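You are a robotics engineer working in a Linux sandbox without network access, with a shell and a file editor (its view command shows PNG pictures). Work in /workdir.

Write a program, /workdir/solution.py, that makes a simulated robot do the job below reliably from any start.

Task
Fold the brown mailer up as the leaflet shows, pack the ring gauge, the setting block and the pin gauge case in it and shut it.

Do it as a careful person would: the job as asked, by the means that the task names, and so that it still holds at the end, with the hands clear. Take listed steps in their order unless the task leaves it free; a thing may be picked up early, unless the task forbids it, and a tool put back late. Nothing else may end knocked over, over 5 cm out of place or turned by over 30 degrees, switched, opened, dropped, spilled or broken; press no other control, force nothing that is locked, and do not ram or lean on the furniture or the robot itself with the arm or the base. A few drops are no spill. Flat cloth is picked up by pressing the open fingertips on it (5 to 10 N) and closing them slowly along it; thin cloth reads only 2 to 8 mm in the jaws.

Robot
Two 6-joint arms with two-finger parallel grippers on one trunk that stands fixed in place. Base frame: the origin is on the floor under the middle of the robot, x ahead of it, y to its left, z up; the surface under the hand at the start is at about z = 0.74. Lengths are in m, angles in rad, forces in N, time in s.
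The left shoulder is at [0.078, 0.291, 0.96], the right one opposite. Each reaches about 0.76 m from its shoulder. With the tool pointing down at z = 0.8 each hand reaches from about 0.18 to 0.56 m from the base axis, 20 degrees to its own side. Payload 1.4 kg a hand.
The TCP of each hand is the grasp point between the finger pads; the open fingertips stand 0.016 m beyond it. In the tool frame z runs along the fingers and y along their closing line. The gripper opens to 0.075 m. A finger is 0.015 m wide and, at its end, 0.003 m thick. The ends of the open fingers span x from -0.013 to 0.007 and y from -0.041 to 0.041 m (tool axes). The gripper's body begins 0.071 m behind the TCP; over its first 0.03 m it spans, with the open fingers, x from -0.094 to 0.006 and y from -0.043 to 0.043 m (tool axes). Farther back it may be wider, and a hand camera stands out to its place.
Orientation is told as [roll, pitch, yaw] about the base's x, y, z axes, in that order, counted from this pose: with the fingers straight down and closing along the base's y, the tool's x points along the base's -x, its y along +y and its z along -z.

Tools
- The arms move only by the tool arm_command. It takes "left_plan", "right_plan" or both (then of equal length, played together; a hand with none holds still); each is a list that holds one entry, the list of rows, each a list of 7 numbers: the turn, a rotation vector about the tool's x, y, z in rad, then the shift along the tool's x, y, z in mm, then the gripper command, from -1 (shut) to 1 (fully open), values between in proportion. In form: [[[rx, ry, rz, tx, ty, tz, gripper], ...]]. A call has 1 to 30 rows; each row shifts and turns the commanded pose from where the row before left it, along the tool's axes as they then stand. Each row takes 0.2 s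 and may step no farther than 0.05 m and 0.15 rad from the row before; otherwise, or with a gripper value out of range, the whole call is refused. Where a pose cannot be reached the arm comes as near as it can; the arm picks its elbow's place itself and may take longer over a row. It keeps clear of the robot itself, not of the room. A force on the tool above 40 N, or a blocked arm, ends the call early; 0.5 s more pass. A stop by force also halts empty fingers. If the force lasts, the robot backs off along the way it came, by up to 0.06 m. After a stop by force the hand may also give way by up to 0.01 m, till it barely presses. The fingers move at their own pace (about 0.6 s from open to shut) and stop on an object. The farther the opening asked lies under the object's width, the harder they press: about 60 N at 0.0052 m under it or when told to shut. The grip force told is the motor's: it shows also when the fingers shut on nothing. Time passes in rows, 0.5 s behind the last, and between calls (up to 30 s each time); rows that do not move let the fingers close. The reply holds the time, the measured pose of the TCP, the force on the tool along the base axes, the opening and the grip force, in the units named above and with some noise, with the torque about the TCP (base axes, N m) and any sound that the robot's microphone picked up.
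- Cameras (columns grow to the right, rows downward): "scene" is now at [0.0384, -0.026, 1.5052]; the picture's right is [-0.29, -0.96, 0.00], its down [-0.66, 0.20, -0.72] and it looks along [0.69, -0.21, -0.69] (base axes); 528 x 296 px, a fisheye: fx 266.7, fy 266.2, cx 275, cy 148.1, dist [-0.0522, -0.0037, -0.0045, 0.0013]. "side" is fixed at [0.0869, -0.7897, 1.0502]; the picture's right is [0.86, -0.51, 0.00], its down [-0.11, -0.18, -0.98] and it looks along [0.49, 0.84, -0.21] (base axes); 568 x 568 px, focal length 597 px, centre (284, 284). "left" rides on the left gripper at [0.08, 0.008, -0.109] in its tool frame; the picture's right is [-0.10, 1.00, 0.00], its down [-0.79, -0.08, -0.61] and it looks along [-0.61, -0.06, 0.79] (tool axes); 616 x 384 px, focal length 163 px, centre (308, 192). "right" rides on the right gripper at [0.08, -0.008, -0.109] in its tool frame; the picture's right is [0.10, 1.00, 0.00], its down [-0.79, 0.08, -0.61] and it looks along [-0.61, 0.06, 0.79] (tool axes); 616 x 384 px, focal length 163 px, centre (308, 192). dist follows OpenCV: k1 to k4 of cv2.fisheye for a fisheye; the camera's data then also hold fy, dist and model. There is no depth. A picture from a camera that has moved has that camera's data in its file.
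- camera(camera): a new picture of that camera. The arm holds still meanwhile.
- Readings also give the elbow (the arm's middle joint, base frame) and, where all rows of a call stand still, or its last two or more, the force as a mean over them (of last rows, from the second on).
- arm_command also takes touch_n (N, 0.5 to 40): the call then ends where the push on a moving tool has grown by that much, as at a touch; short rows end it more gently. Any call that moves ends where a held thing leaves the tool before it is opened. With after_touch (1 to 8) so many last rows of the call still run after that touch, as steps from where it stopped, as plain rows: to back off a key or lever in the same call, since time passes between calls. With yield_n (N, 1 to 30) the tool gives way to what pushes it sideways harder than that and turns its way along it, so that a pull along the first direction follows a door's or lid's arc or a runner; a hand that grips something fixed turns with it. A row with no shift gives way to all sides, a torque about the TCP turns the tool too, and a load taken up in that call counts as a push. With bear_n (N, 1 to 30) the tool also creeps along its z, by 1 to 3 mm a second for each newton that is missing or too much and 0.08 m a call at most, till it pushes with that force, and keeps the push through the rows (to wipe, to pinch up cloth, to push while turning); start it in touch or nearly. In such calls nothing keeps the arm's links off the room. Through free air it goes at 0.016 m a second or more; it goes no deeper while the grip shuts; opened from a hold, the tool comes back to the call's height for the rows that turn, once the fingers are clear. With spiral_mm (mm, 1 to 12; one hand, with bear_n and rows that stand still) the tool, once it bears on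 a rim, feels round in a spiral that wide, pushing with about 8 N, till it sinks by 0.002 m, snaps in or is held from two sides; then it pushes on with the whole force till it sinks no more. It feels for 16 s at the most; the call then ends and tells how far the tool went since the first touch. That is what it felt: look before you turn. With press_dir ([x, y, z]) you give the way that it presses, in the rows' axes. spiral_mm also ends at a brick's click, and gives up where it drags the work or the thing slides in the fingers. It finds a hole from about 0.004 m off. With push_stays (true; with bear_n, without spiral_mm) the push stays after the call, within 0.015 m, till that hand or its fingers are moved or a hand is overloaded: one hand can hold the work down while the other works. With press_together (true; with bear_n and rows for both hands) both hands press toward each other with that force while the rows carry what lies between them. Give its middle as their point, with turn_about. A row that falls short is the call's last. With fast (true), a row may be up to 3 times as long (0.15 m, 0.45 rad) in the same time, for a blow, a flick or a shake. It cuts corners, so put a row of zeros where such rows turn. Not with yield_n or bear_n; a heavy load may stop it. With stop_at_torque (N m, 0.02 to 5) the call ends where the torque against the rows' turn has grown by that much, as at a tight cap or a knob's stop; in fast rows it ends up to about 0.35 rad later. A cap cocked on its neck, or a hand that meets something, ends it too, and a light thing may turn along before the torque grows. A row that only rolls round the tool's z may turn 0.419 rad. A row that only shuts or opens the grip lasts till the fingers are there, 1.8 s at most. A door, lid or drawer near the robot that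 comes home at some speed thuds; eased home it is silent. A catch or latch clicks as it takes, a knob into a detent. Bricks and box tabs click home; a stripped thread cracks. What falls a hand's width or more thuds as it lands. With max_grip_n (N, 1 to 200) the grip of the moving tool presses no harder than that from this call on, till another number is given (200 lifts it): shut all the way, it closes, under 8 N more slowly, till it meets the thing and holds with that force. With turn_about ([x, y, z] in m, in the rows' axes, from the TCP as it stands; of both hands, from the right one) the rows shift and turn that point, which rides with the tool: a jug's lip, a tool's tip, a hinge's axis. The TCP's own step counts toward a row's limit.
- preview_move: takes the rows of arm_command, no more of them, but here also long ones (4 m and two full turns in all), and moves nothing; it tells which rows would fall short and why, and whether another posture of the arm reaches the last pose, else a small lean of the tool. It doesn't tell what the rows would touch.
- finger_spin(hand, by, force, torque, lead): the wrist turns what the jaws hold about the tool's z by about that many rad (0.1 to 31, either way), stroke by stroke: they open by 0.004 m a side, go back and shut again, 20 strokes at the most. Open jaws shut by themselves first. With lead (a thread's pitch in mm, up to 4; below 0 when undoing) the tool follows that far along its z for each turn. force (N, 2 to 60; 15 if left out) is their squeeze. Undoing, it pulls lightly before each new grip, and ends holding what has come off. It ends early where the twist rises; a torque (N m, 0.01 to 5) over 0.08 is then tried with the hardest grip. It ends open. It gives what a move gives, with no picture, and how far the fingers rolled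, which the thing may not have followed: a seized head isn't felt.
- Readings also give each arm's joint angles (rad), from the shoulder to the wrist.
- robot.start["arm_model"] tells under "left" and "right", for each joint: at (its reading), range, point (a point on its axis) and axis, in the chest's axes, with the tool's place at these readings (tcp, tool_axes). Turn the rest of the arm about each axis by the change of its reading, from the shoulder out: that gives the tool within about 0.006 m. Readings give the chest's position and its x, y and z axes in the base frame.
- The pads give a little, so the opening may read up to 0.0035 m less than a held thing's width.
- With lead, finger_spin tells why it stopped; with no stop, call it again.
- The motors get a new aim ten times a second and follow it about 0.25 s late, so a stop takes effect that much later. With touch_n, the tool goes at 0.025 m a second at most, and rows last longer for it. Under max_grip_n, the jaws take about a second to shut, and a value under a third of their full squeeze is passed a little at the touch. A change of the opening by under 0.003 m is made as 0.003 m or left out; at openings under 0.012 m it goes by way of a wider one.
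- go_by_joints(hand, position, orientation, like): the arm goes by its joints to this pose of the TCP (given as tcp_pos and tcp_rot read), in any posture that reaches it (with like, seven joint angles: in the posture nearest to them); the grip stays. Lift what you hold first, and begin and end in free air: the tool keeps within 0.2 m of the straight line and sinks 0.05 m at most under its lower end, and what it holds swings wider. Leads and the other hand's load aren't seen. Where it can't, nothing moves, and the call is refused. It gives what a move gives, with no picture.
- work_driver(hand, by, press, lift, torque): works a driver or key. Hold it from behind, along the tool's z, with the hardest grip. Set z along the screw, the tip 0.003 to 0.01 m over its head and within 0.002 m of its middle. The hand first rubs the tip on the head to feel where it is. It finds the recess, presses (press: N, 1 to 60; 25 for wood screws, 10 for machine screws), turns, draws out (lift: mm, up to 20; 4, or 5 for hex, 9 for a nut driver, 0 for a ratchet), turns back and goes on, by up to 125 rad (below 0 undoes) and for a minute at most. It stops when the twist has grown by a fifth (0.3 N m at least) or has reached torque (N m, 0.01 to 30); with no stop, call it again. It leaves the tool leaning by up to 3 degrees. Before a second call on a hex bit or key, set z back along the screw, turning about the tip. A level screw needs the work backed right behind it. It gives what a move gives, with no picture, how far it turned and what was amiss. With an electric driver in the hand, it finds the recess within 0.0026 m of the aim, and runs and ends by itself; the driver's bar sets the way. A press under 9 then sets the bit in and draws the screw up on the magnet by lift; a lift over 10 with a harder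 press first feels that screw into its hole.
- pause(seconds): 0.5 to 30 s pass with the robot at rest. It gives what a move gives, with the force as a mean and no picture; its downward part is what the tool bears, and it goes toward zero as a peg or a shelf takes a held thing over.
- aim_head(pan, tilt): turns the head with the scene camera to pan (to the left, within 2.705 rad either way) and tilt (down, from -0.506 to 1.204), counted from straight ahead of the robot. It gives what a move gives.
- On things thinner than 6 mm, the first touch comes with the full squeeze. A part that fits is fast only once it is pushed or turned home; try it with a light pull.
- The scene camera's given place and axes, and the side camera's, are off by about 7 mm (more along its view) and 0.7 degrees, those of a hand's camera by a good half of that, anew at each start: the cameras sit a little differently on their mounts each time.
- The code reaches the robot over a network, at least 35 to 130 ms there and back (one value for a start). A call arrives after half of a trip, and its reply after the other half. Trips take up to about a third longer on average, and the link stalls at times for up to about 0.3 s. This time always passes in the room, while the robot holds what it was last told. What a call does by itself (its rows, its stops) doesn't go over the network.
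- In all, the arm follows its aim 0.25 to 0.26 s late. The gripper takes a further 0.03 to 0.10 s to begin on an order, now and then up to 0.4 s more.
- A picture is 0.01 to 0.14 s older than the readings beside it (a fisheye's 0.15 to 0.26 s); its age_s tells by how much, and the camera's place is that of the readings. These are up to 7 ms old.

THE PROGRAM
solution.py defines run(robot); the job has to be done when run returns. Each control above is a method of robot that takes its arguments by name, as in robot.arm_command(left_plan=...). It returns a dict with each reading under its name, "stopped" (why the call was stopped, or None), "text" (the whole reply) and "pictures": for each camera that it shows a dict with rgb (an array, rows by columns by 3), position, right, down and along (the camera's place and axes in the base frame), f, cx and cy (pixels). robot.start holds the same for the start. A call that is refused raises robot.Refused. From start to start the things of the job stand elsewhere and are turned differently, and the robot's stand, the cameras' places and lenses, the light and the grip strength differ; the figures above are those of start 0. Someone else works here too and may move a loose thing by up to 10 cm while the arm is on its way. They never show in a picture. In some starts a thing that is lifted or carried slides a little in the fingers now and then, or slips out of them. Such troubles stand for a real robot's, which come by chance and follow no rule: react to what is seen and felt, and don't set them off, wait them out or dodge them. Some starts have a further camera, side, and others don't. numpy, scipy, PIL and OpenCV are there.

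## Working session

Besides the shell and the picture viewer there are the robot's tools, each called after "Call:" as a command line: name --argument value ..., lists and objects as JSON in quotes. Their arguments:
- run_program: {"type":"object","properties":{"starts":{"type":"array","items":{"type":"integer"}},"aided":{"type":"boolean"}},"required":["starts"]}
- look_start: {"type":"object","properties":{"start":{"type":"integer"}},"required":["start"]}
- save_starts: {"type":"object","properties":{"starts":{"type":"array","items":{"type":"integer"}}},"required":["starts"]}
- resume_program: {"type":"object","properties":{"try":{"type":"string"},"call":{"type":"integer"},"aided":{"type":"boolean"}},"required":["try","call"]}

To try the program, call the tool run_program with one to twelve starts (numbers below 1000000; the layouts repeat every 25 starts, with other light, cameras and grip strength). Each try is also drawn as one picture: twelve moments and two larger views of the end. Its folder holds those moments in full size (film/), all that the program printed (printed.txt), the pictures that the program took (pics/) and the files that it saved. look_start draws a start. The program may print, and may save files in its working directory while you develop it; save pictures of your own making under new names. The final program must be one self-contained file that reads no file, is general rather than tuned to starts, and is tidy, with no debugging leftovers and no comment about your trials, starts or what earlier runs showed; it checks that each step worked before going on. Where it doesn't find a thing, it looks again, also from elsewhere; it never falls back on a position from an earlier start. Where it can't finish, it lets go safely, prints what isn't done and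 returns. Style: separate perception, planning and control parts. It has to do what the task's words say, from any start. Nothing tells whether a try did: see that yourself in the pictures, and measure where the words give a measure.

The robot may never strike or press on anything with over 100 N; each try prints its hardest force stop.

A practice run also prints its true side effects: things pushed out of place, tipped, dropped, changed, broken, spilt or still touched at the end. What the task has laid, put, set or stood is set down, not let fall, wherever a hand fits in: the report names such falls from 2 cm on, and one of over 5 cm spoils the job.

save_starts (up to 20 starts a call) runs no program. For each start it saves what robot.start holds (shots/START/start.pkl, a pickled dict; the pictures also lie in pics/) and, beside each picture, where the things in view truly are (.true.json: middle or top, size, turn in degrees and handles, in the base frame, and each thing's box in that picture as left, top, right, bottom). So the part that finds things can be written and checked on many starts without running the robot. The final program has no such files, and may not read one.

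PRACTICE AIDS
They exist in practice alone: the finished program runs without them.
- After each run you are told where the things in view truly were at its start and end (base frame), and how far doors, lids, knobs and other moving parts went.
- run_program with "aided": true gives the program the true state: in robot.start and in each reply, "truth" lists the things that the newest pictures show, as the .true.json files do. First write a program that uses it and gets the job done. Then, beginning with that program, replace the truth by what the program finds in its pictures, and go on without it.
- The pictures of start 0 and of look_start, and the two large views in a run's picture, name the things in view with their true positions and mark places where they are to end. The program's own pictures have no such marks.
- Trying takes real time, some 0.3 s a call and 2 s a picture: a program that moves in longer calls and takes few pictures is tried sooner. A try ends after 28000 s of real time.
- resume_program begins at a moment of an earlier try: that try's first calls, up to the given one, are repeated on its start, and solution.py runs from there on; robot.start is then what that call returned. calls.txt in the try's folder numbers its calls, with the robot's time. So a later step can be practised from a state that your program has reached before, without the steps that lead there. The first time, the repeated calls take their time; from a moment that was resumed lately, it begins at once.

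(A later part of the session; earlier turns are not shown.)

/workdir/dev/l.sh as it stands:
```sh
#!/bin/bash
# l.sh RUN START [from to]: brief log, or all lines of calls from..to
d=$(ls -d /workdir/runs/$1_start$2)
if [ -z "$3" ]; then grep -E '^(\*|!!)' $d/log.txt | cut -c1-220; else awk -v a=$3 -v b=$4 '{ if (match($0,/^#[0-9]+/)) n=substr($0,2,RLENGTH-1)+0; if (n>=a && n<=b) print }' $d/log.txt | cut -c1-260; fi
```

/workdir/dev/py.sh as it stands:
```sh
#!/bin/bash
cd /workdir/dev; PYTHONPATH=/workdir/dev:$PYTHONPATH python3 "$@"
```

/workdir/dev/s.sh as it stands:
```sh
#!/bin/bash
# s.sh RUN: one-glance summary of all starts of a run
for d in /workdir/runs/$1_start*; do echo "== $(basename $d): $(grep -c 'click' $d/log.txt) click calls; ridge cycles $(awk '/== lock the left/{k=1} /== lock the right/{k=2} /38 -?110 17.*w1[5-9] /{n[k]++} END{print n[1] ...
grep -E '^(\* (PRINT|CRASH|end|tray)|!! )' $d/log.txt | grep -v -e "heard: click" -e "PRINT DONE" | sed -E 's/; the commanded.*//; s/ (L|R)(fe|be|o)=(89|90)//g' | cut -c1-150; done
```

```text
truly, at the end (base frame, m): brown mailer middle [0.378, 0.01, 0.742], turned -87.0 degrees; ring gauge middle [0.348, 0.384, 0.748], turned -35.0 degrees; brown mailer inside top [0.382, 0.01, 0.743], turned -87.0 degrees; setting block middle [0.489, 0.387, 0.748], turned 11.0 degrees; pin gauge case middle [0.323, -0.384, 0.748], turned -92.0 degrees; brown mailer right inner wall middle [0.389, -0.209, 0.742], turned to 0.6 degrees (shut 90.0, open 0.0); brown mailer left inner wall middle [0.368, 0.229, 0.742], turned to 0.0 degrees (shut 90.0, open 0.0); brown mailer right wall top middle [0.387, -0.17, 0.742], turned to 0.2 degrees (shut 90.0, open 0.0); brown mailer left wall top middle [0.37, 0.19, 0.742],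 turned to 0.2 degrees (shut 90.0, open 0.0); brown mailer right outer wall middle [0.385, -0.13, 0.741], turned to -0.0 degrees (shut 90.0, open 0.0); brown mailer left outer wall middle [0.372, 0.15, 0.741], turned to -0.0 degrees (shut 90.0, open 0.0); brown mailer left back ear middle [0.457, 0.142, 0.768], turned to 0.1 degrees (shut 90.0, open 0.0); brown mailer right back ear middle [0.47, -0.113, 0.767], turned to -1.4 degrees (shut 90.0, open 0.0); brown mailer left lid wing middle [0.516, 0.135, 0.847], turned to 19.6 degrees (shut 90.0, open 0.0); brown mailer right front ear middle [0.288, -0.122, 0.742], turned to 1.2 degrees (shut 90.0, open 0.0); brown mailer left front ear middle [0.276, 0.133, 0.742], turned to 0.0 degrees (shut 90.0, open 0.0)
truly, parts that move: brown mailer left inner wall turns from 90 (shut) to 0 (open) degrees: 0 at the start, 0 to 0 on the way, 0 at the end; brown mailer left wall top turns from 90 (shut) to 0 (open) degrees: 0 at the start, 0 to 0.2 on the way, 0.2 at the end; brown mailer front wall turns from 90 (shut) to 0 (open) degrees: 0 at the start, 0 to 0.1 on the way, 0.1 at the end; brown mailer left outer wall turns from 90 (shut) to 0 (open) degrees: 0 at the start, -0.6 to 0 on the way, -0 at the end; brown mailer right front ear turns from 90 (shut) to 0 (open) degrees: -0 at the start, -0 to 1.3 on the way, 1.2 at the end; brown mailer left front ear turns from 90 (shut) to 0 (open) degrees: -0 at the start, -0 to -0 on the way, 0 at the end; brown mailer right outer wall turns from 90 (shut) to 0 (open) degrees: -0 at the start, -0 to 2.3 on the way, -0 at the end; brown mailer left back ear turns from 90 (shut) to 0 (open) degrees: 0 at the start, 0 to 0.1 on the way, 0.1 at the end
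Trying again: a move fell short: out of reach
Trying again: a move fell short: stopped in row 11 (right hand): the arm was blocked (arm near the robot's body); the commanded pose is now the measured one
Could not raise the front wall: too much went wrong; at last a move fell short: out of reach

start 49: the program ran to its end; ended at 1007 s after 480 calls; force stops 0; side effects: none; picture: runs/117_start49/film.png
truly, at the start (base frame, m): brown mailer middle [0.438, -0.043, 0.741], turned -122.0 degrees; ring gauge middle [0.644, 0.222, 0.748], turned 23.0 degrees; brown mailer inside top [0.442, -0.046, 0.743], turned -122.0 degrees; setting block middle [0.509, 0.366, 0.748], turned -125.0 degrees; pin gauge case middle [0.51, -0.505, 0.748], turned 159.0 degrees; brown mailer right front ear middle [0.289, -0.1, 0.741], turned to -0.0 degrees (shut 90.0, open 0.0); brown mailer right outer wall middle [0.364, -0.162, 0.741], turned to -0.0 degrees (shut 90.0, open 0.0); brown mailer right wall top middle [0.343, -0.196, 0.741], turned to 0.0 degrees (shut 90.0, open 0.0); brown mailer right inner wall middle [0.322, -0.229, 0.741], turned to 0.0 degrees (shut 90.0, open 0.0); brown mailer front wall middle [0.355, 0.008, 0.741], turned to 0.0 degrees (shut 90.0, open 0.0); brown mailer right back ear middle [0.452, -0.203, 0.741], turned to 0.0 degrees (shut 90.0, open 0.0); brown mailer back wall middle [0.521, -0.096, 0.741], turned to -0.0 degrees (shut 90.0, open 0.0); brown mailer right lid wing middle [0.54, -0.248, 0.741], turned to 0.0 degrees (shut 90.0, open 0.0); brown mailer left front ear middle [0.424, 0.116, 0.741], turned to -0.0 degrees (shut 90.0, open 0.0); brown mailer left outer wall middle [0.512, 0.075, 0.741], turned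 to 0.0 degrees (shut 90.0, open 0.0); brown mailer lid middle [0.603, -0.147, 0.741], turned to -0.0 degrees (shut 90.0, open 0.0)
truly, at the end (base frame, m): brown mailer middle [0.335, 0.005, 0.741], turned -60.0 degrees; ring gauge middle [0.305, 0.043, 0.751], turned 56.0 degrees; brown mailer inside top [0.338, 0.007, 0.743], turned -60.0 degrees; setting block middle [0.335, 0.003, 0.751], turned -150.0 degrees; pin gauge case middle [0.358, -0.038, 0.751], turned -149.0 degrees; brown mailer left lid wing middle [0.346, 0.15, 0.871], turned to 2.3 degrees (shut 90.0, open 0.0); brown mailer left back ear middle [0.313, 0.108, 0.777], turned to 89.6 degrees (shut 90.0, open 0.0); brown mailer left wall top middle [0.284, 0.091, 0.815], turned to 85.0 degrees (shut 90.0, open 0.0); brown mailer right front ear middle [0.356, -0.099, 0.777], turned to 89.6 degrees (shut 90.0, open 0.0); brown mailer right wall top middle [0.385, -0.082, 0.814], turned to 93.2 degrees (shut 90.0, open 0.0); brown mailer left outer wall middle [0.283, 0.094, 0.778], turned to 89.6 degrees (shut 90.0, open 0.0); brown mailer left inner wall middle [0.286, 0.088, 0.779], turned to 94.4 degrees (shut 90.0, open 0.0); brown mailer right outer wall middle [0.387, -0.085, 0.778], turned to 89.6 degrees (shut 90.0, open 0.0); brown mailer right inner wall middle [0.383, -0.078, 0.778], turned to 86.2 degrees (shut 90.0, open 0.0); brown mailer left front ear middle [0.255, 0.074, 0.777], turned to 89.6 degrees (shut 90.0, open 0.0); brown mailer lid middle [0.407, 0.047, 0.87], turned to -21.6 degrees (shut 90.0, open 0.0)
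truly, parts that move: brown mailer right front ear turns from 90 (shut) to 0 (open) degrees: -0 at the start, -18.9 to 172 on the way, 89.6 at the end; brown mailer right outer wall turns from 90 (shut) to 0 (open) degrees: -0 at the start, -3.5 to 90.3 on the way, 89.6 at the end; brown mailer right wall top turns from 90 (shut) to 0 (open) degrees: 0 at the start, -0.8 to 99.9 on the way, 93.2 at the end; brown mailer right inner wall turns from 90 (shut) to 0 (open) degrees: 0 at the start, 0 to 105.3 on the way, 86.2 at the end; brown mailer front wall turns from 90 (shut) to 0 (open) degrees: 0 at the start, 0 to 144.7 on the way, 89.5 at the end; brown mailer right back ear turns from 90 (shut) to 0 (open) degrees: 0 at the start, -26.3 to 172 on the way, 89.6 at the end; brown mailer back wall turns from 90 (shut) to 0 (open) degrees: -0 at the start, -0 to 146.9 on the way, 89.9 at the end; brown mailer right lid wing turns from 90 (shut) to 0 (open) degrees: 0 at the start, -6.8 to 9.1 on the way, 0.1 at the end
Trying again: a move fell short: out of reach
Trying again: a move fell short: out of reach
Could not fold the left wing in: 3 tries did not do it, lid at -15

start 56: the program ran to its end; ended at 979 s after 450 calls; force stops 0; side effects: none; picture: runs/117_start56/film.png
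truly, at the start (base frame, m): brown mailer middle [0.417, 0.023, 0.741], turned -103.0 degrees; ring gauge middle [0.493, 0.34, 0.748], turned 89.0 degrees; brown mailer inside top [0.421, 0.022, 0.743], turned -103.0 degrees; setting block middle [0.592, 0.166, 0.748], turned -156.0 degrees; pin gauge case middle [0.382, -0.516, 0.748], turned 33.0 degrees; brown mailer right front ear middle [0.293, -0.079, 0.741], turned to 0.0 degrees (shut 90.0, open 0.0); brown mailer right outer wall middle [0.385, -0.113, 0.742], turned to 0.0 degrees (shut 90.0, open 0.0); brown mailer right wall top middle [0.375, -0.152, 0.742], turned to 0.0 degrees (shut 90.0, open 0.0); brown mailer right inner wall middle [0.366, -0.19, 0.742], turned to 0.0 degrees (shut 90.0, open 0.0); brown mailer left front ear middle [0.352, 0.169, 0.741], turned to -0.0 degrees (shut 90.0, open 0.0); brown mailer front wall middle [0.322, 0.045, 0.741], turned to 0.0 degrees (shut 90.0, open 0.0); brown mailer right back ear middle [0.482, -0.124, 0.742], turned to 0.0 degrees (shut 90.0, open 0.0); brown mailer left outer wall middle [0.449, 0.159, 0.741], turned to 0.0 degrees (shut 90.0, open 0.0); brown mailer left wall top middle [0.459, 0.198, 0.741], turned to 0.0 degrees (shut 90.0, open 0.0); brown mailer left inner wall middle [0.468, 0.236, 0.741], turned to 0.0 degrees (shut 90.0, open 0.0); brown mailer back wall middle [0.513, 0.0, 0.742], turned to 0.0 degrees (shut 90.0, open 0.0)
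truly, at the end (base frame, m): brown mailer middle [0.4, 0.007, 0.741], turned -87.0 degrees; ring gauge middle [0.394, 0.055, 0.751], turned 92.0 degrees; brown mailer inside top [0.404, 0.007, 0.743], turned -87.0 degrees; setting block middle [0.395, 0.001, 0.751], turned -175.0 degrees; pin gauge case middle [0.396, -0.047, 0.751], turned 5.0 degrees; brown mailer right wall top middle [0.405, -0.093, 0.814], turned to 92.2 degrees (shut 90.0, open 0.0); brown mailer left wall top middle [0.394, 0.107, 0.815], turned to 80.0 degrees (shut 90.0, open 0.0); brown mailer right outer wall middle [0.406, -0.097, 0.778], turned to 89.6 degrees (shut 90.0, open 0.0); brown mailer left outer wall middle [0.394, 0.11, 0.778], turned to 89.7 degrees (shut 90.0, open 0.0); brown mailer right front ear middle [0.371, -0.095, 0.777], turned to 89.6 degrees (shut 90.0, open 0.0); brown mailer right inner wall middle [0.405, -0.089, 0.778], turned to 87.2 degrees (shut 90.0, open 0.0); brown mailer left inner wall middle [0.394, 0.103, 0.78], turned to 99.3 degrees (shut 90.0, open 0.0); brown mailer right back ear middle [0.439, -0.091, 0.776], turned to 89.6 degrees (shut 90.0, open 0.0); brown mailer left front ear middle [0.36, 0.105, 0.777], turned to 89.6 degrees (shut 90.0, open 0.0); brown mailer left lid wing middle [0.396, 0.099, 0.785], turned to 89.3 degrees (shut 90.0, open 0.0); brown mailer right lid wing middle [0.406, -0.082, 0.785], turned to 96.7 degrees (shut 90.0, open 0.0)
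truly, parts that move: brown mailer right front ear turns from 90 (shut) to 0 (open) degrees: 0 at the start, -17.6 to 172 on the way, 89.6 at the end; brown mailer right outer wall turns from 90 (shut) to 0 (open) degrees: 0 at the start, -3.6 to 90.3 on the way, 89.6 at the end; brown mailer right wall top turns from 90 (shut) to 0 (open) degrees: 0 at the start, -0.8 to 99.8 on the way, 92.2 at the end; brown mailer right inner wall turns from 90 (shut) to 0 (open) degrees: 0 at the start, 0 to 109 on the way, 87.2 at the end; brown mailer left front ear turns from 90 (shut) to 0 (open) degrees: -0 at the start, -17.6 to 172 on the way, 89.6 at the end; brown mailer front wall turns from 90 (shut) to 0 (open) degrees: 0 at the start, 0 to 144.2 on the way, 89.4 at the end; brown mailer right back ear turns from 90 (shut) to 0 (open) degrees: 0 at the start, -25.3 to 172 on the way, 89.6 at the end; brown mailer left outer wall turns from 90 (shut) to 0 (open) degrees: 0 at the start, -0.3 to 90.3 on the way, 89.7 at the end
DONE

start 58: the program ran to its end; ended at 973 s after 470 calls; force stops 0; side effects: none; picture: runs/117_start58/film.png
truly, at the start (base frame, m): brown mailer middle [0.291, 0.031, 0.741], turned -111.0 degrees; ring gauge middle [0.487, 0.234, 0.748], turned -138.0 degrees; brown mailer inside top [0.295, 0.029, 0.743], turned -111.0 degrees; setting block middle [0.495, 0.388, 0.748], turned 28.0 degrees; pin gauge case middle [0.47, -0.29, 0.748], turned 159.0 degrees; brown mailer right outer wall middle [0.241, -0.1, 0.741], turned to -0.0 degrees (shut 90.0, open 0.0); brown mailer right wall top middle [0.227, -0.137, 0.741], turned to 0.0 degrees (shut 90.0, open 0.0); brown mailer right back ear middle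 [0.336, -0.123, 0.741], turned to 0.0 degrees (shut 90.0, open 0.0); brown mailer right front ear middle [0.155, -0.054, 0.741], turned to -0.0 degrees (shut 90.0, open 0.0); brown mailer back wall middle [0.383, -0.004, 0.741], turned to -0.0 degrees (shut 90.0, open 0.0); brown mailer front wall middle [0.2, 0.066, 0.741], turned to 0.0 degrees (shut 90.0, open 0.0); brown mailer right inner wall middle [0.213, -0.174, 0.741], turned to 0.0 degrees (shut 90.0, open 0.0); brown mailer left wall top middle [0.356, 0.199, 0.741], turned to 0.0 degrees (shut 90.0, open 0.0); brown mailer left inner wall middle [0.37, 0.235, 0.741], turned to 0.0 degrees (shut 90.0, open 0.0); brown mailer left outer wall middle [0.341, 0.161, 0.741], turned to 0.0 degrees (shut 90.0, open 0.0); brown mailer left front ear middle [0.247, 0.184, 0.741], turned to -0.0 degrees (shut 90.0, open 0.0)
truly, at the end (base frame, m): brown mailer middle [0.398, 0.003, 0.741], turned -89.0 degrees; ring gauge middle [0.396, 0.05, 0.751], turned -135.0 degrees; brown mailer inside top [0.402, 0.003, 0.743], turned -89.0 degrees; setting block middle [0.397, -0.002, 0.751], turned 1.0 degrees; pin gauge case middle [0.396, -0.05, 0.751], turned -176.0 degrees; brown mailer left wall top middle [0.397, 0.103, 0.815], turned to 83.1 degrees (shut 90.0, open 0.0); brown mailer right wall top middle [0.399, -0.098, 0.814], turned to 91.2 degrees (shut 90.0, open 0.0); brown mailer left outer wall middle [0.396, 0.106, 0.778], turned to 89.7 degrees (shut 90.0, open 0.0); brown mailer right outer wall middle [0.399, -0.101, 0.778], turned to 89.6 degrees (shut 90.0, open 0.0); brown mailer left inner wall middle [0.397, 0.099, 0.779], turned to 96.3 degrees (shut 90.0, open 0.0); brown mailer left front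 ear middle [0.362, 0.102, 0.777], turned to 89.6 degrees (shut 90.0, open 0.0); brown mailer left lid wing middle [0.398, 0.095, 0.785], turned to 89.3 degrees (shut 90.0, open 0.0); brown mailer right front ear middle [0.364, -0.098, 0.777], turned to 89.6 degrees (shut 90.0, open 0.0); brown mailer left back ear middle [0.43, 0.103, 0.776], turned to 89.6 degrees (shut 90.0, open 0.0); brown mailer right inner wall middle [0.399, -0.094, 0.778], turned to 88.2 degrees (shut 90.0, open 0.0); brown mailer right lid wing middle [0.4, -0.087, 0.785], turned to 95.3 degrees (shut 90.0, open 0.0)
truly, parts that move: brown mailer right outer wall turns from 90 (shut) to 0 (open) degrees: -0 at the start, -4.6 to 90.4 on the way, 89.6 at the end; brown mailer right wall top turns from 90 (shut) to 0 (open) degrees: 0 at the start, -1 to 93.2 on the way, 91.2 at the end; brown mailer right back ear turns from 90 (shut) to 0 (open) degrees: 0 at the start, -30.5 to 172 on the way, 89.6 at the end; brown mailer right front ear turns from 90 (shut) to 0 (open) degrees: -0 at the start, -17.5 to 172 on the way, 89.6 at the end; brown mailer back wall turns from 90 (shut) to 0 (open) degrees: -0 at the start, -0 to 148.7 on the way, 90.7 at the end; brown mailer front wall turns from 90 (shut) to 0 (open) degrees: 0 at the start, 0 to 144.1 on the way, 89.4 at the end; brown mailer right inner wall turns from 90 (shut) to 0 (open) degrees: 0 at the start, 0 to 124.6 on the way, 88.2 at the end; brown mailer left wall top turns from 90 (shut) to 0 (open) degrees: 0 at the start, -0.8 to 83.4 on the way, 83.1 at the end
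DONE

start 64: the program ran to its end; ended at 985 s after 485 calls; force stops 0; side effects: none; picture: runs/117_start64/film.png
truly, at the start (base frame, m): brown mailer middle [0.433, 0.025, 0.741], turned -96.0 degrees; ring gauge middle [0.622, 0.319, 0.748], turned 59.0 degrees; brown mailer inside top [0.437, 0.024, 0.743], turned -96.0 degrees; setting block middle [0.663, 0.247, 0.748], turned -171.0 degrees; pin gauge case middle [0.735, -0.171, 0.748], turned 7.0 degrees; brown mailer left front ear middle [0.351, 0.162, 0.741], turned to -0.0 degrees (shut 90.0, open 0.0); brown mailer left wall top middle [0.453, 0.204, 0.741], turned to 0.0 degrees (shut 90.0, open 0.0); brown mailer left outer wall middle [0.449, 0.164, 0.741], turned to 0.0 degrees (shut 90.0, open 0.0); brown mailer left inner wall middle [0.457, 0.243, 0.741], turned to 0.0 degrees (shut 90.0, open 0.0); brown mailer front wall middle [0.336, 0.036, 0.741], turned to 0.0 degrees (shut 90.0, open 0.0); brown mailer left back ear middle [0.543, 0.141, 0.741], turned to 0.0 degrees (shut 90.0, open 0.0); brown mailer back wall middle [0.531, 0.014, 0.741], turned to -0.0 degrees (shut 90.0, open 0.0); brown mailer right inner wall middle [0.409, -0.193, 0.741], turned to 0.0 degrees (shut 90.0, open 0.0); brown mailer right front ear middle [0.323, -0.091, 0.741], turned to -0.0 degrees (shut 90.0, open 0.0); brown mailer left lid wing middle [0.64, 0.122, 0.741], turned to 0.0 degrees (shut 90.0, open 0.0); brown mailer right wall top middle [0.413, -0.154, 0.741], turned to 0.0 degrees (shut 90.0, open 0.0)
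truly, at the end (base frame, m): brown mailer middle [0.387, 0.008, 0.741], turned -87.0 degrees; ring gauge middle [0.377, 0.056, 0.751], turned 61.0 degrees; brown mailer inside top [0.391, 0.009, 0.743], turned -87.0 degrees; setting block middle [0.385, 0.007, 0.751], turned -175.0 degrees; pin gauge case middle [0.387, -0.04, 0.751], turned 3.0 degrees; brown mailer left wall top middle [0.383, 0.109, 0.815], turned to 86.9 degrees (shut 90.0, open 0.0); brown mailer right wall top middle [0.392, -0.092, 0.814], turned to 92.2 degrees (shut 90.0, open 0.0); brown mailer left outer wall middle [0.382, 0.112, 0.778], turned to 89.6 degrees (shut 90.0, open 0.0); brown mailer right outer wall middle [0.392, -0.095, 0.778], turned to 89.6 degrees (shut 90.0, open 0.0); brown mailer left front ear middle [0.349, 0.107, 0.777], turned to 89.6 degrees (shut 90.0, open 0.0); brown mailer left inner wall middle [0.383, 0.105, 0.779], turned to 92.6 degrees (shut 90.0, open 0.0); brown mailer left lid wing middle [0.385, 0.101, 0.785], turned to 89.2 degrees (shut 90.0, open 0.0); brown mailer right front ear middle [0.358, -0.093, 0.777], turned to 89.6 degrees (shut 90.0, open 0.0); brown mailer left back ear middle [0.416, 0.11, 0.776], turned to 89.6 degrees (shut 90.0, open 0.0); brown mailer right inner wall middle [0.392, -0.088, 0.778], turned to 87.2 degrees (shut 90.0, open 0.0); brown mailer right lid wing middle [0.393, -0.081, 0.785], turned to 95.3 degrees (shut 90.0, open 0.0)
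truly, parts that move: brown mailer left front ear turns from 90 (shut) to 0 (open) degrees: -0 at the start, -17.2 to 172 on the way, 89.6 at the end; brown mailer left wall top turns from 90 (shut) to 0 (open) degrees: 0 at the start, -0.7 to 89.6 on the way, 86.9 at the end; brown mailer left outer wall turns from 90 (shut) to 0 (open) degrees: 0 at the start, -0.2 to 90.4 on the way, 89.6 at the end; brown mailer left inner wall turns from 90 (shut) to 0 (open) degrees: 0 at the start, 0 to 124.9 on the way, 92.6 at the end; brown mailer front wall turns from 90 (shut) to 0 (open) degrees: 0 at the start, 0 to 144 on the way, 89.4 at the end; brown mailer left back ear turns from 90 (shut) to 0 (open) degrees: 0 at the start, -29.2 to 172 on the way, 89.6 at the end; brown mailer back wall turns from 90 (shut) to 0 (open) degrees: -0 at the start, -0 to 148.4 on the way, 90.7 at the end; brown mailer right inner wall turns from 90 (shut) to 0 (open) degrees: 0 at the start, 0 to 108.3 on the way, 87.2 at the end
DONE
```

```bash
cd /workdir && dev/s.sh 117 | grep -v 'tray scene'
```

```text
== 117_start42: 0 click calls; ridge cycles ,
!! #115 ['stopped in row 7 (right hand): the force on the tool passed its limit at 40 N (the readings are from after the stop)
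* PRINT Trying again: a move fell short: stopped in row 7 (right hand): the force on the tool passed its limit at 40 N (the readings are from after th
* PRINT Could not bend the lid out of the way: 3 tries did not do it, back at 88, lid at -17, left wing at 59
* end 379 F=86 B=82 Lid=-24 Lfe=96 Lo=4 Lt=-2 Rbe=87 Ro=0 Rt=-0 Ri=0 Rw=-1 T=0 Li=3 Lbe=60 Lw=59 Rfe=86
== 117_start44: 2 click calls; ridge cycles 3,1
!! #298 ['stopped in row 11 (left hand): the held thing left the tool
* end 470 B=91 Lt=88 Li=92 Rt=92 Ri=87 F=89 Lid=92 T=88 Rw=96 Lw=89
== 117_start45: 2 click calls; ridge cycles 1,1
* end 457 F=89 B=91 Lt=87 Li=92 Rt=92 Ri=88 Lw=89 Lid=92 Rw=95 T=88
== 117_start46: 2 click calls; ridge cycles 2,1
* end 449 F=89 B=91 Lt=82 Li=98 Rt=93 Ri=87 Lw=89 Rw=95 Lid=92 T=88
== 117_start47: 2 click calls; ridge cycles 5,
* end 470 F=89 B=91 Lt=90 Li=89 Rt=92 Ri=87 Lw=89 Lid=92 T=88 Rw=89
== 117_start48: 0 click calls; ridge cycles ,
!! #154 ["right hand out of reach, approached as far as the arm can: row 11 (row 11: the arm would meet the robot's body; short by 0.003 m and 0.0 rad
* PRINT Trying again: a move fell short: out of reach
!! #169 ["stopped in row 11 (right hand): the arm was blocked (arm near the robot's body)
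* PRINT Trying again: a move fell short: stopped in row 11 (right hand): the arm was blocked (arm near the robot's body)
!! #184 ["right hand out of reach, approached as far as the arm can: row 11 (row 11: the arm would meet the robot's body; short by 0.003 m and 0.0 rad
* PRINT Could not raise the front wall: too much went wrong; at last a move fell short: out of reach
* end 193 F=0 B=48 Lfe=0 Lbe=0 Lo=-0 Lt=0 Li=0 Rfe=1 Ro=-0 Rt=0 Ri=1 Lw=20 Rbe=-1 Lid=1 T=0 Rw=-7
== 117_start49: 2 click calls; ridge cycles 2,1
!! #450 ["left hand out of reach, approached as far as the arm can: row 5 (row 5: the arm would meet the robot's body; short by 0.014 m and 0.035 rad)
* PRINT Trying again: a move fell short: out of reach
!! #454 ["left hand out of reach, approached as far as the arm can: row 3 (row 3: the arm would meet the robot's body; short by 0.005 m and 0.0 rad)"]
!! #464 ["left hand out of reach, approached as far as the arm can: row 6 (row 6: the arm would meet the robot's body; short by 0.019 m and 0.087 rad)
* PRINT Trying again: a move fell short: out of reach
* PRINT Could not fold the left wing in: 3 tries did not do it, lid at -15
* end 480 F=90 B=90 Lid=-22 Rt=93 Ri=86 Rw=0 Lt=85 Li=94 Lw=2 T=2
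== 117_start56: 2 click calls; ridge cycles 1,1
!! #439 ['stopped in row 3 (right hand): the held thing left the tool
* end 450 F=89 B=91 Lt=80 Li=99 Rt=92 Ri=87 Rw=97 Lid=92 Lw=89 T=88
== 117_start58: 2 click calls; ridge cycles 1,2
!! #298 ['stopped in row 11 (left hand): the held thing left the tool
!! #459 ['stopped in row 1 (right hand): the held thing left the tool
* end 470 F=89 B=91 Lt=83 Li=96 Rt=91 Ri=88 Lw=89 Rw=95 Lid=92 T=88
== 117_start64: 2 click calls; ridge cycles 1,1
* end 485 F=89 B=91 Lt=87 Li=93 Lw=89 Rt=92 Ri=87 Lid=92 Rw=95 T=88
```

```bash
cd /workdir && dev/l.sh 117 42 | sed -n '8,70p' | cut -c1-170; dev/l.sh 117 42 110 118 | cut -c1-170
```

```text
* locate ring gauge (360 371 0) err (0 1 69)
* look #82 2s box (286 -13 -24) err(2 0 0)
* == raise the back wall (resume at 82; 130 s real)
* look #86 2s box (284 -11 -21) err(3 -2 0)
* look #88 2s box (281 -5 -13) err(4 -1 0)
* look #90 2s box (276 -1 -6) err(4 0 0)
* look #92 2s box (271 -1 -3) err(2 -2 1)
* look #95 2s box (271 -1 -3) err(3 1 0)
* look #107 3s box (271 0 -3) err(3 1 0) Lw=27/25
* look #110 1s box (272 0 -3) err(3 2 0)
!! #115 ['stopped in row 7 (right hand): the force on the tool passed its limit at 40 N (the readings are from after the stop); the commanded pose is ']
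* PRINT Trying again: a move fell short: stopped in row 7 (right hand): the force on the tool passed its limit at 40 N (the readings are from after the stop); the command
* look #127 3s box (269 -10 -7) err(4 1 0) B=-1/0? Lid=0/3? Lw=41/38?
* look #131 2s box (270 -5 -4) err(5 0 1)
* look #133 3s box (270 -1 -1) err(3 2 0)
* look #136 2s box (270 0 -1) err(1 1 0)
* look #148 4s box (270 0 -2) err(1 0 1) B=30/30 Lid=0/0 Lw=39/40?
* look #151 2s box (270 0 -2) err(1 0 1)
* look #155 2s box (287 -1 -1) err(3 1 0)
* look #157 2s box (299 -1 -1) err(2 2 0)
* look #160 1s box (299 -1 -1) err(2 2 0)
* look #171 3s box (298 -1 -1) err(0 4 0) B=54/55? Lid=0/1?
* == raise the front wall (resume at 171; 398 s real)
* look #174 2s box (299 -1 -1) err(-1 3 0)
* look #178 2s box (316 -1 -1) err(3 0 1)
* look #180 1s box (345 0 0) err(1 1 0)
* look #182 2s box (369 -1 0) err(3 0 0)
* look #185 2s box (370 -1 0) err(2 1 0)
* look #188 5s box (370 -1 0) err(2 2 0) B=50/49?
* look #202 4s box (375 -3 1) err(2 3 0) F=42/40
* look #205 2s box (375 -3 1) err(2 2 0)
* look #217 4s box (377 -3 1) err(0 3 0) F=79/82?
* == crease the back wall (resume at 217; 571 s real)
* look #231 4s box (375 -2 1) err(0 3 0) B=86/87? Lid=1/2? Lbe=0/-13 Lw=39/29 Rbe=0/-13
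* == fold the left ears in (resume at 231; 670 s real)
* look #242 3s box (422 -8 -12) err(3 5 -1) F=79/68 B=82/81? Lbe=62/60? Rbe=0/-13
* look #245 3s box (422 -8 -12) err(2 2 0) F=79/68? Rbe=0/-13
* look #249 3s box (415 -7 -11) err(3 0 0) F=79/68? Rbe=0/-13
* look #251 2s box (400 -5 -8) err(4 3 0) F=79/68? Rbe=0/-13
* look #253 1s box (388 -4 -5) err(3 1 0) F=79/68? Rbe=0/-13
* look #255 2s box (376 -3 -2) err(4 2 0) F=79/68? Rbe=0/-13
* look #258 1s box (376 -3 -2) err(4 2 0) F=79/68? Rbe=0/-13
* look #271 4s box (365 -10 1) err(5 4 1) F=79/68? B=87/65? Lbe=106/60 Rbe=0/-10
* look #282 4s box (365 -10 1) err(5 6 0) F=68/75? Lfe=68/91? Lbe=106/60 Lw=39/55 Rbe=0/-10
* look #293 4s box (365 -9 1) err(5 5 0) F=68/74? B=87/74? Lfe=117/96? Lbe=106/60 Lw=39/59 Rbe=0/-10
* == fold the right ears in (resume at 293; 985 s real)
* look #296 2s box (365 -7 1) err(5 3 0) B=87/74? Lfe=117/96? Lbe=106/60 Lw=39/59 Rbe=0/-10
* look #309 5s box (365 -7 2) err(5 2 -1) B=61/48? Lfe=117/96 Lbe=106/60 Lw=39/59 Rbe=95/93?
* look #320 4s box (366 -7 2) err(2 2 0) F=69/71? Lfe=117/96 Lbe=106/60 Lw=39/59 Rfe=93/92
* == stand the back wall upright (resume at 320; 1126 s real)
* look #339 4s box (366 -8 2) err(2 1 0) F=81/87 B=89/92 Lfe=117/96? Lbe=106/60? Lw=39/59
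* == bend the lid out of the way (resume at 339; 1215 s real)
* look #350 4s box (379 -4 -4) err(1 3 0) B=90/92 Lid=-14/-19? Lfe=117/96? Lbe=106/60? Lw=60/59
* look #361 4s box (380 -3 -4) err(0 2 0) B=88/92 Lid=-16/-23? Lfe=117/96? Lbe=106/60? Lw=59/59
* look #372 4s box (380 -2 -4) err(1 2 0) B=88/92 Lid=-17/-24? Lfe=117/96? Lbe=106/60? Lw=59/59 Rbe=95/87
* PRINT Could not bend the lid out of the way: 3 tries did not do it, back at 88, lid at -17, left wing at 59
* end 379 F=86 B=82 Lid=-24 Lfe=96 Lo=4 Lt=-2 Rbe=87 Ro=0 Rt=-0 Ri=0 Rw=-1 T=0 Li=3 Lbe=60 Lw=59 Rfe=86
#111 | r13 (0 10 11) e(-4 -2 -3) F(-1 -1 3) w0
#112 | r7 (0 10 6) e(-4 -6 0) F(-2 -4 25) w0
#113 | l16 (200 185 30) e(-1 1 0) F(-5 -1 0) w0
#114 | l9 (200 122 10) e(-2 2 -2) F(3 1 -2) w0   >> Lw=30
#115 | l7 (199 84 18) e(1 15 -5) F(0 1 1) w0   >> Lw=32 Rfe=1 box=(273 -10 -7)
!! #115 ['stopped in row 7 (right hand): the force on the tool passed its limit at 40 N (the readings are from after the stop); the commanded pose is ']
#118 | r6 (0 10 6) e(-2 -5 0) F(-3 -3 20) w0   >> Lw=31 box=(273 -11 -7)
* PRINT Trying again: a move fell short: stopped in row 7 (right hand): the force on the tool passed its limit at 40 N (the readings are from after the stop); the command
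```

```bash
cd /workdir && dev/l.sh 117 42 217 282 | grep -v '^\*' | cut -c1-190; echo; dev/l.sh 117 44 215 245 | cut -c1-190 | grep -A14 'fold the left'
```

```text
#218 | l15 (174 205 85) e(-1 -1 -1) F(-2 0 0) w0
#219 | l9 (174 70 85) e(-1 0 -2) F(3 1 0) w0   >> Lw=40
#220 | l30 (13 30 159) e(-5 0 -4) F(4 0 0) w0   >> B=110 Lid=3 Lw=37
#221 | l7 (-31 30 138) e(-3 0 -4) F(2 1 -2) w0   >> Lid=4
#222 | l24 (24 20 44) e(-15 -3 10) F(-5 2 10) w0 a(0 3 0)   >> B=140 Lid=2 Rbe=-6 Lbe=-6 Lw=35
#223 | l14 (18 20 38) e(-16 -3 8) F(-3 2 8) w0 a(-1 3 0)   >> F=78 B=147 Lid=-1 Rbe=-27 Lbe=-27 Lw=25
#225 | l2 (21 20 41) e(-16 -2 7) F(-4 2 6) w0 a(0 4 0)   >> B=146 Rbe=-26 Lbe=-26 Lw=27
#226 | l13 (-36 20 122) e(-6 2 -6) F(4 -2 -1) w0   >> B=134 Lid=2 Rbe=-13 Lw=29 box=(375 -2 1)
#227 | l18 (127 60 132) e(2 0 -2) F(-3 0 1) w0   >> B=87 Lbe=-13
#228 | l20 (0 240 120) e(1 -2 -2) F(3 1 -1) w70
#232 | l19 (107 195 16) e(-2 -2 -3) F(0 0 2) w0
#233 | l4 (107 144 16) e(-3 -1 -4) F(2 0 1) w0
#234 | l30 (24 95 33) e(-1 -2 0) F(1 2 -3) w0   >> Ro=1 Lbe=97 Lw=43 box=(375 -2 1)t1
#235 | l30 (56 58 26) e(1 7 -7) F(-4 4 1) w0   >> F=54 B=82 Lfe=-7 Lo=20 Lt=6 Ro=3 Rt=0 Ri=0 Lbe=60 Rfe=-2 box=(422 -9 -12)t3
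#236 | l1 (61 56 25) e(2 9 -7) F(-4 2 2) w0   >> F=55 B=81 Lt=7 Ro=2 Rfe=-3 box=(423 -9 -13)t2
#237 | l17 (31 127 29) e(2 0 -1) F(-1 0 2) w0   >> F=67 Lfe=-6 Lo=3 Lt=0 Ro=0 Ri=1 box=(422 -8 -12)
#238 | l3 (3 162 42) e(2 -1 -1) F(2 -2 -3) w0   >> F=66 Lfe=-8
#239 | l11 (0 240 120) e(1 -1 1) F(0 1 -3) w70   >> F=68 Lfe=-6
#243 | r10 (-12 -192 57) e(1 5 4) F(0 -1 -2) w64   >> Ri=0 Lw=46
#244 | r9 (0 -240 120) e(-1 -1 0) F(1 0 0) w70
#246 | l11 (0 135 10) e(0 -2 -3) F(2 -1 2) w0 | r11 (0 -135 10) e(-4 -2 -1) F(0 0 1) w0   >> Lo=0 Lw=45 box=(422 -8 -13)
#247 | l2 (0 135 5) e(0 -1 1) F(-1 0 10) w0 | r2 (0 -135 5) e(-7 -4 -1) F(-1 -1 9) w0
#248 | l7 (-30 133 5) e(9 0 1) F(6 -1 4) w0 | r7 (-8 -137 5) e(-4 -3 0) F(3 0 5) w0   >> box=(415 -7 -11)
#250 | l7 (-51 134 5) e(6 0 0) F(5 0 4) w0 | r7 (-13 -135 5) e(-4 -3 0) F(3 -1 5) w0   >> box=(400 -5 -8)
#252 | l7 (-58 131 5) e(6 1 0) F(4 -1 4) w0 | r7 (-12 -138 5) e(-3 -3 0) F(3 -1 5) w0   >> box=(388 -4 -5)
#254 | l6 (-66 133 5) e(6 1 0) F(3 0 4) w0 | r6 (-12 -135 5) e(-2 -3 0) F(3 0 5) w0   >> box=(376 -3 -2)
#256 | l11 (-42 136 95) e(3 4 0) F(2 0 -2) w0 | r11 (-11 -138 95) e(2 -1 1) F(0 0 -3) w0   >> Lo=3
#257 | l6 (-10 242 120) e(2 -1 1) F(-2 -1 -2) w70 | r6 (1 -238 120) e(-4 -2 -1) F(4 0 0) w69
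#259 | r8 (-10 -187 12) e(-4 1 -3) F(0 -1 1) w67
#260 | r7 (-10 -187 7) e(-6 -1 -2) F(-2 -2 21) w67
#261 | l19 (107 195 16) e(-2 -2 -5) F(-1 1 2) w0   >> Ri=1
#262 | l4 (107 144 16) e(12 26 -10) F(1 11 2) w0 a(3 -1 4)   >> Lo=2 Rt=-1 box=(380 -4 -3)
#263 | l30 (24 95 33) e(-2 0 -3) F(2 2 -1) w0   >> B=79 Lo=4 Lt=-2 Li=4 Lbe=99 box=(359 -9 3)
#264 | l30 (56 58 26) e(30 38 3) F(0 11 5) w0 a(3 -4 9)   >> B=70 Lbe=100 Lw=101 box=(373 -12 -1)
#265 | l1 (61 56 25) e(29 39 3) F(-2 12 4) w0 a(4 -4 9)   >> B=65 Rbe=-10 Lbe=102 Lw=59
#266 | l17 (31 127 29) e(4 -2 0) F(-2 -1 0) w0   >> Lbe=60 Lw=46 box=(365 -10 1)
#267 | l3 (3 162 42) e(0 -1 -4) F(1 -2 -2) w0
#268 | l11 (0 240 120) e(4 -1 -2) F(1 0 -1) w70
#272 | l26 (-107 195 16) e(-2 -1 -4) F(0 2 2) w0
#273 | l4 (-107 144 16) e(-4 -1 -5) F(1 2 1) w0   >> F=69
#274 | l30 (-24 96 33) e(5 -5 3) F(1 2 -2) w0   >> F=82 Lfe=103 Lo=3 Lt=-1
#275 | l30 (-35 72 32) e(-4 1 -5) F(-2 4 2) w0   >> F=79 Lfe=133 Lo=4 Ro=4 Rfe=-5 box=(365 -10 1)t5
#276 | l11 (-61 56 25) e(-3 3 -5) F(-2 2 1) w0   >> F=75 B=80 Lfe=172 Ro=0 box=(365 -10 1)
#277 | l21 (-31 127 29) e(-1 0 -4) F(2 0 -1) w0   >> Lfe=91 Lw=55
#278 | l3 (-3 162 42) e(0 -1 -6) F(-3 0 1) w0
#279 | l7 (0 240 120) e(3 -1 -2) F(1 0 -3) w70
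```

```bash
cd /workdir && cat dev/sheet.py | head -30; dev/py.sh dev/sheet.py 117 42 scene 229 272 150 30 420 250 2 3; ls runs/117_start42/film; sed -n '232,236p;261,263p' runs/117_start42/calls.txt
```

```text
"""sheet.py RUN START cam first last [x0 y0 x1 y1 scale cols]: contact sheet of the pictures of calls first..last"""
import sys,pickle,numpy as np,cv2
from PIL import Image
a=sys.argv; P=[p for p in pickle.load(open(f'/workdir/runs/{a[1]}_start{a[2]}/looks.pkl','rb'))['pics'] if p['cam'] in a[3].split(',') and int(a[4])<=p['n']<=int(a[5])]
x0,y0,x1,y1,sc,cols=[float(v) for v in a[6:12]] if len(a)>6 else (0,0,616,384,1,3)
ims=[]
for p in P:
    im=np.zeros((600,700,3),np.uint8); r=np.asarray(p['pic']['rgb']); im[:r.shape[0],:r.shape[1]]=r
    im=cv2.resize(im[int(y0):int(y1),int(x0):int(x1)],None,fx=sc,fy=sc,interpolation=cv2.INTER_CUBIC); cv2.putText(im,'%d %s'%(p['n'],p['cam']),(4,16),0,0.5,(255,255,0)); ims.append(im)
cols=int(min(cols,len(ims)))
while len(ims)%cols: ims.append(ims[0]*0)
Image.fromarray(np.vstack([np.hstack(ims[i:i+cols]) for i in range(0,len(ims),cols)])).save('/tmp/a.png')
00_0s.png
01_74s.png
02_147s.png
03_242s.png
04_321s.png
05_394s.png
06_492s.png
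07_536s.png
08_602s.png
09_641s.png
10_748s.png
11_821s.png
232 452.8 s arm_command
233 454.2 s arm_command
234 460.9 s arm_command
235 467.6 s arm_command
236 468.4 s arm_command
261 511.9 s arm_command
262 513.4 s arm_command
263 520.1 s arm_command
python3.13: can't open file '/workdir/dev/dev/sheet.py': [Errno 2] No such file or directory
```

View /tmp/a.png

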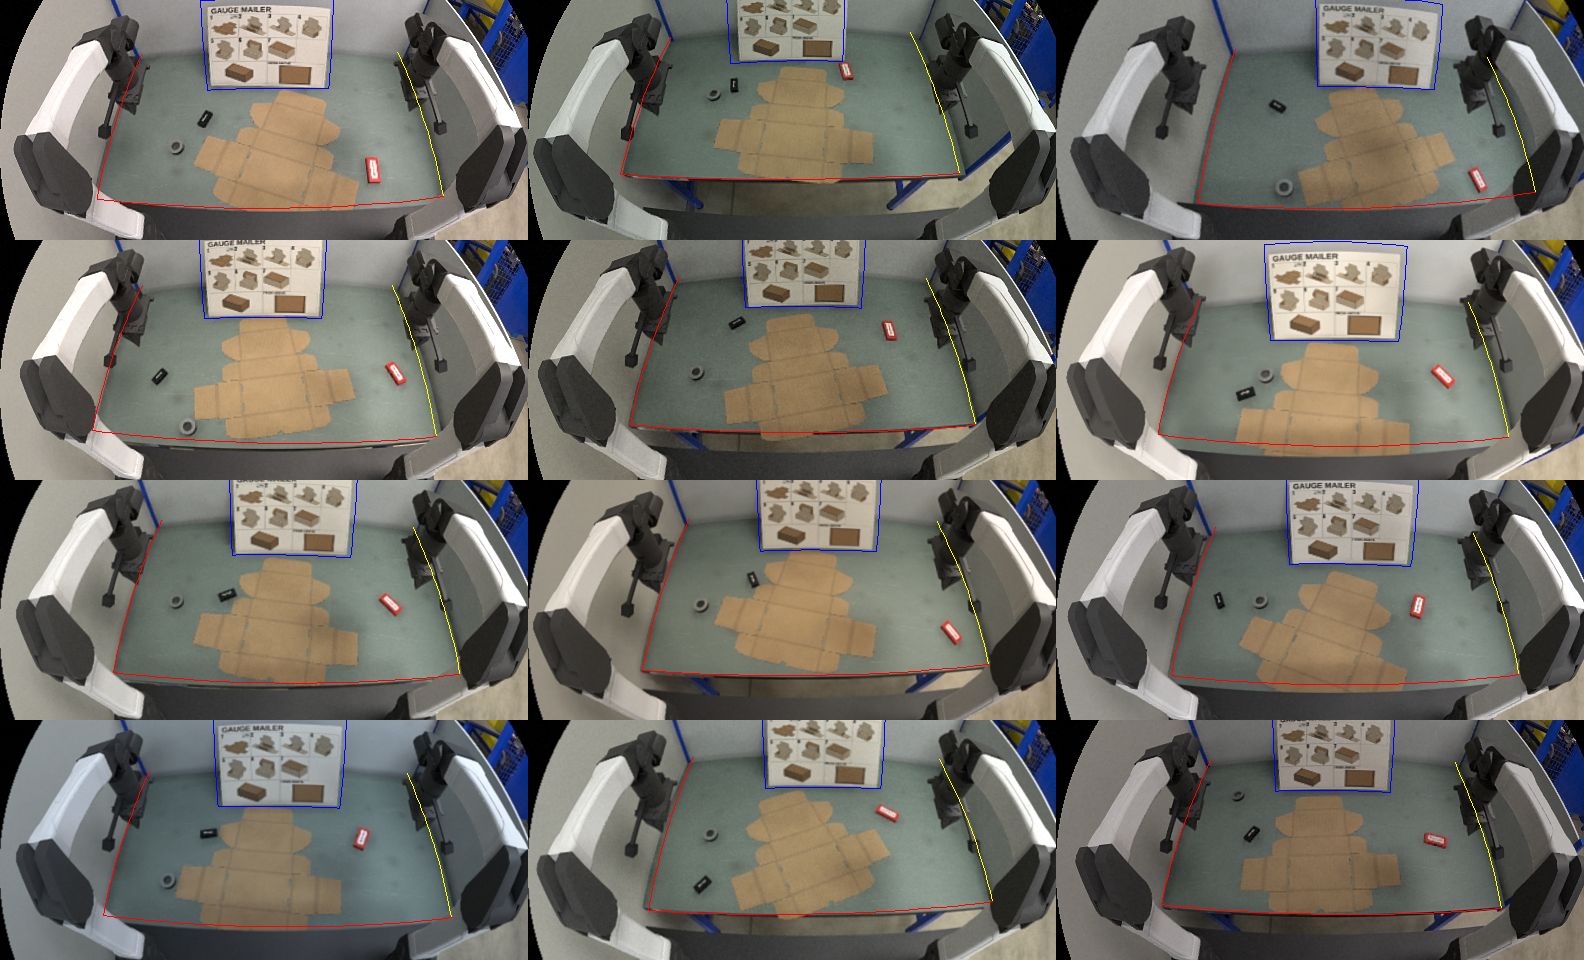

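```bash
cd /workdir && dev/py.sh sheet.py 117 42 scene 229 272 150 30 420 250 1.6 4; for s in 44 45 46; do grep -A3 '(107 195 16)' runs/117_start$s/log.txt | head -4 | cut -c1-170; done
```

```text
#195 | l19 (107 195 16) e(-2 1 -3) F(-3 1 3) w0
#196 | l4 (107 144 16) e(0 -1 -3) F(-1 1 2) w0
#197 | l30 (24 95 33) e(1 -3 3) F(0 3 0) w0   >> B=82 Lbe=99
#198 | l30 (56 58 26) e(3 1 1) F(-4 2 4) w0   >> B=67 Lbe=172 Lid=1
#191 | l20 (107 195 16) e(-4 1 -3) F(0 0 2) w0
#192 | l4 (107 144 16) e(-3 3 -3) F(0 0 1) w0
#193 | l30 (24 95 33) e(-3 0 1) F(1 1 -2) w0   >> Lbe=96
#194 | l30 (56 58 26) e(3 3 0) F(-4 2 4) w0   >> B=67 Rt=0 Lbe=172 Lid=1
#181 | l19 (107 195 16) e(-7 1 -6) F(0 0 2) w0
#182 | l4 (107 144 16) e(-5 2 -5) F(0 1 1) w0
#183 | l30 (24 95 33) e(-3 -1 -1) F(1 0 -2) w0   >> B=84 Lbe=100 box=(374 -2 1)
#184 | l30 (56 58 26) e(3 1 0) F(-1 2 3) w0   >> B=69 Lbe=172 Lid=1 box=(375 -2 1)
```

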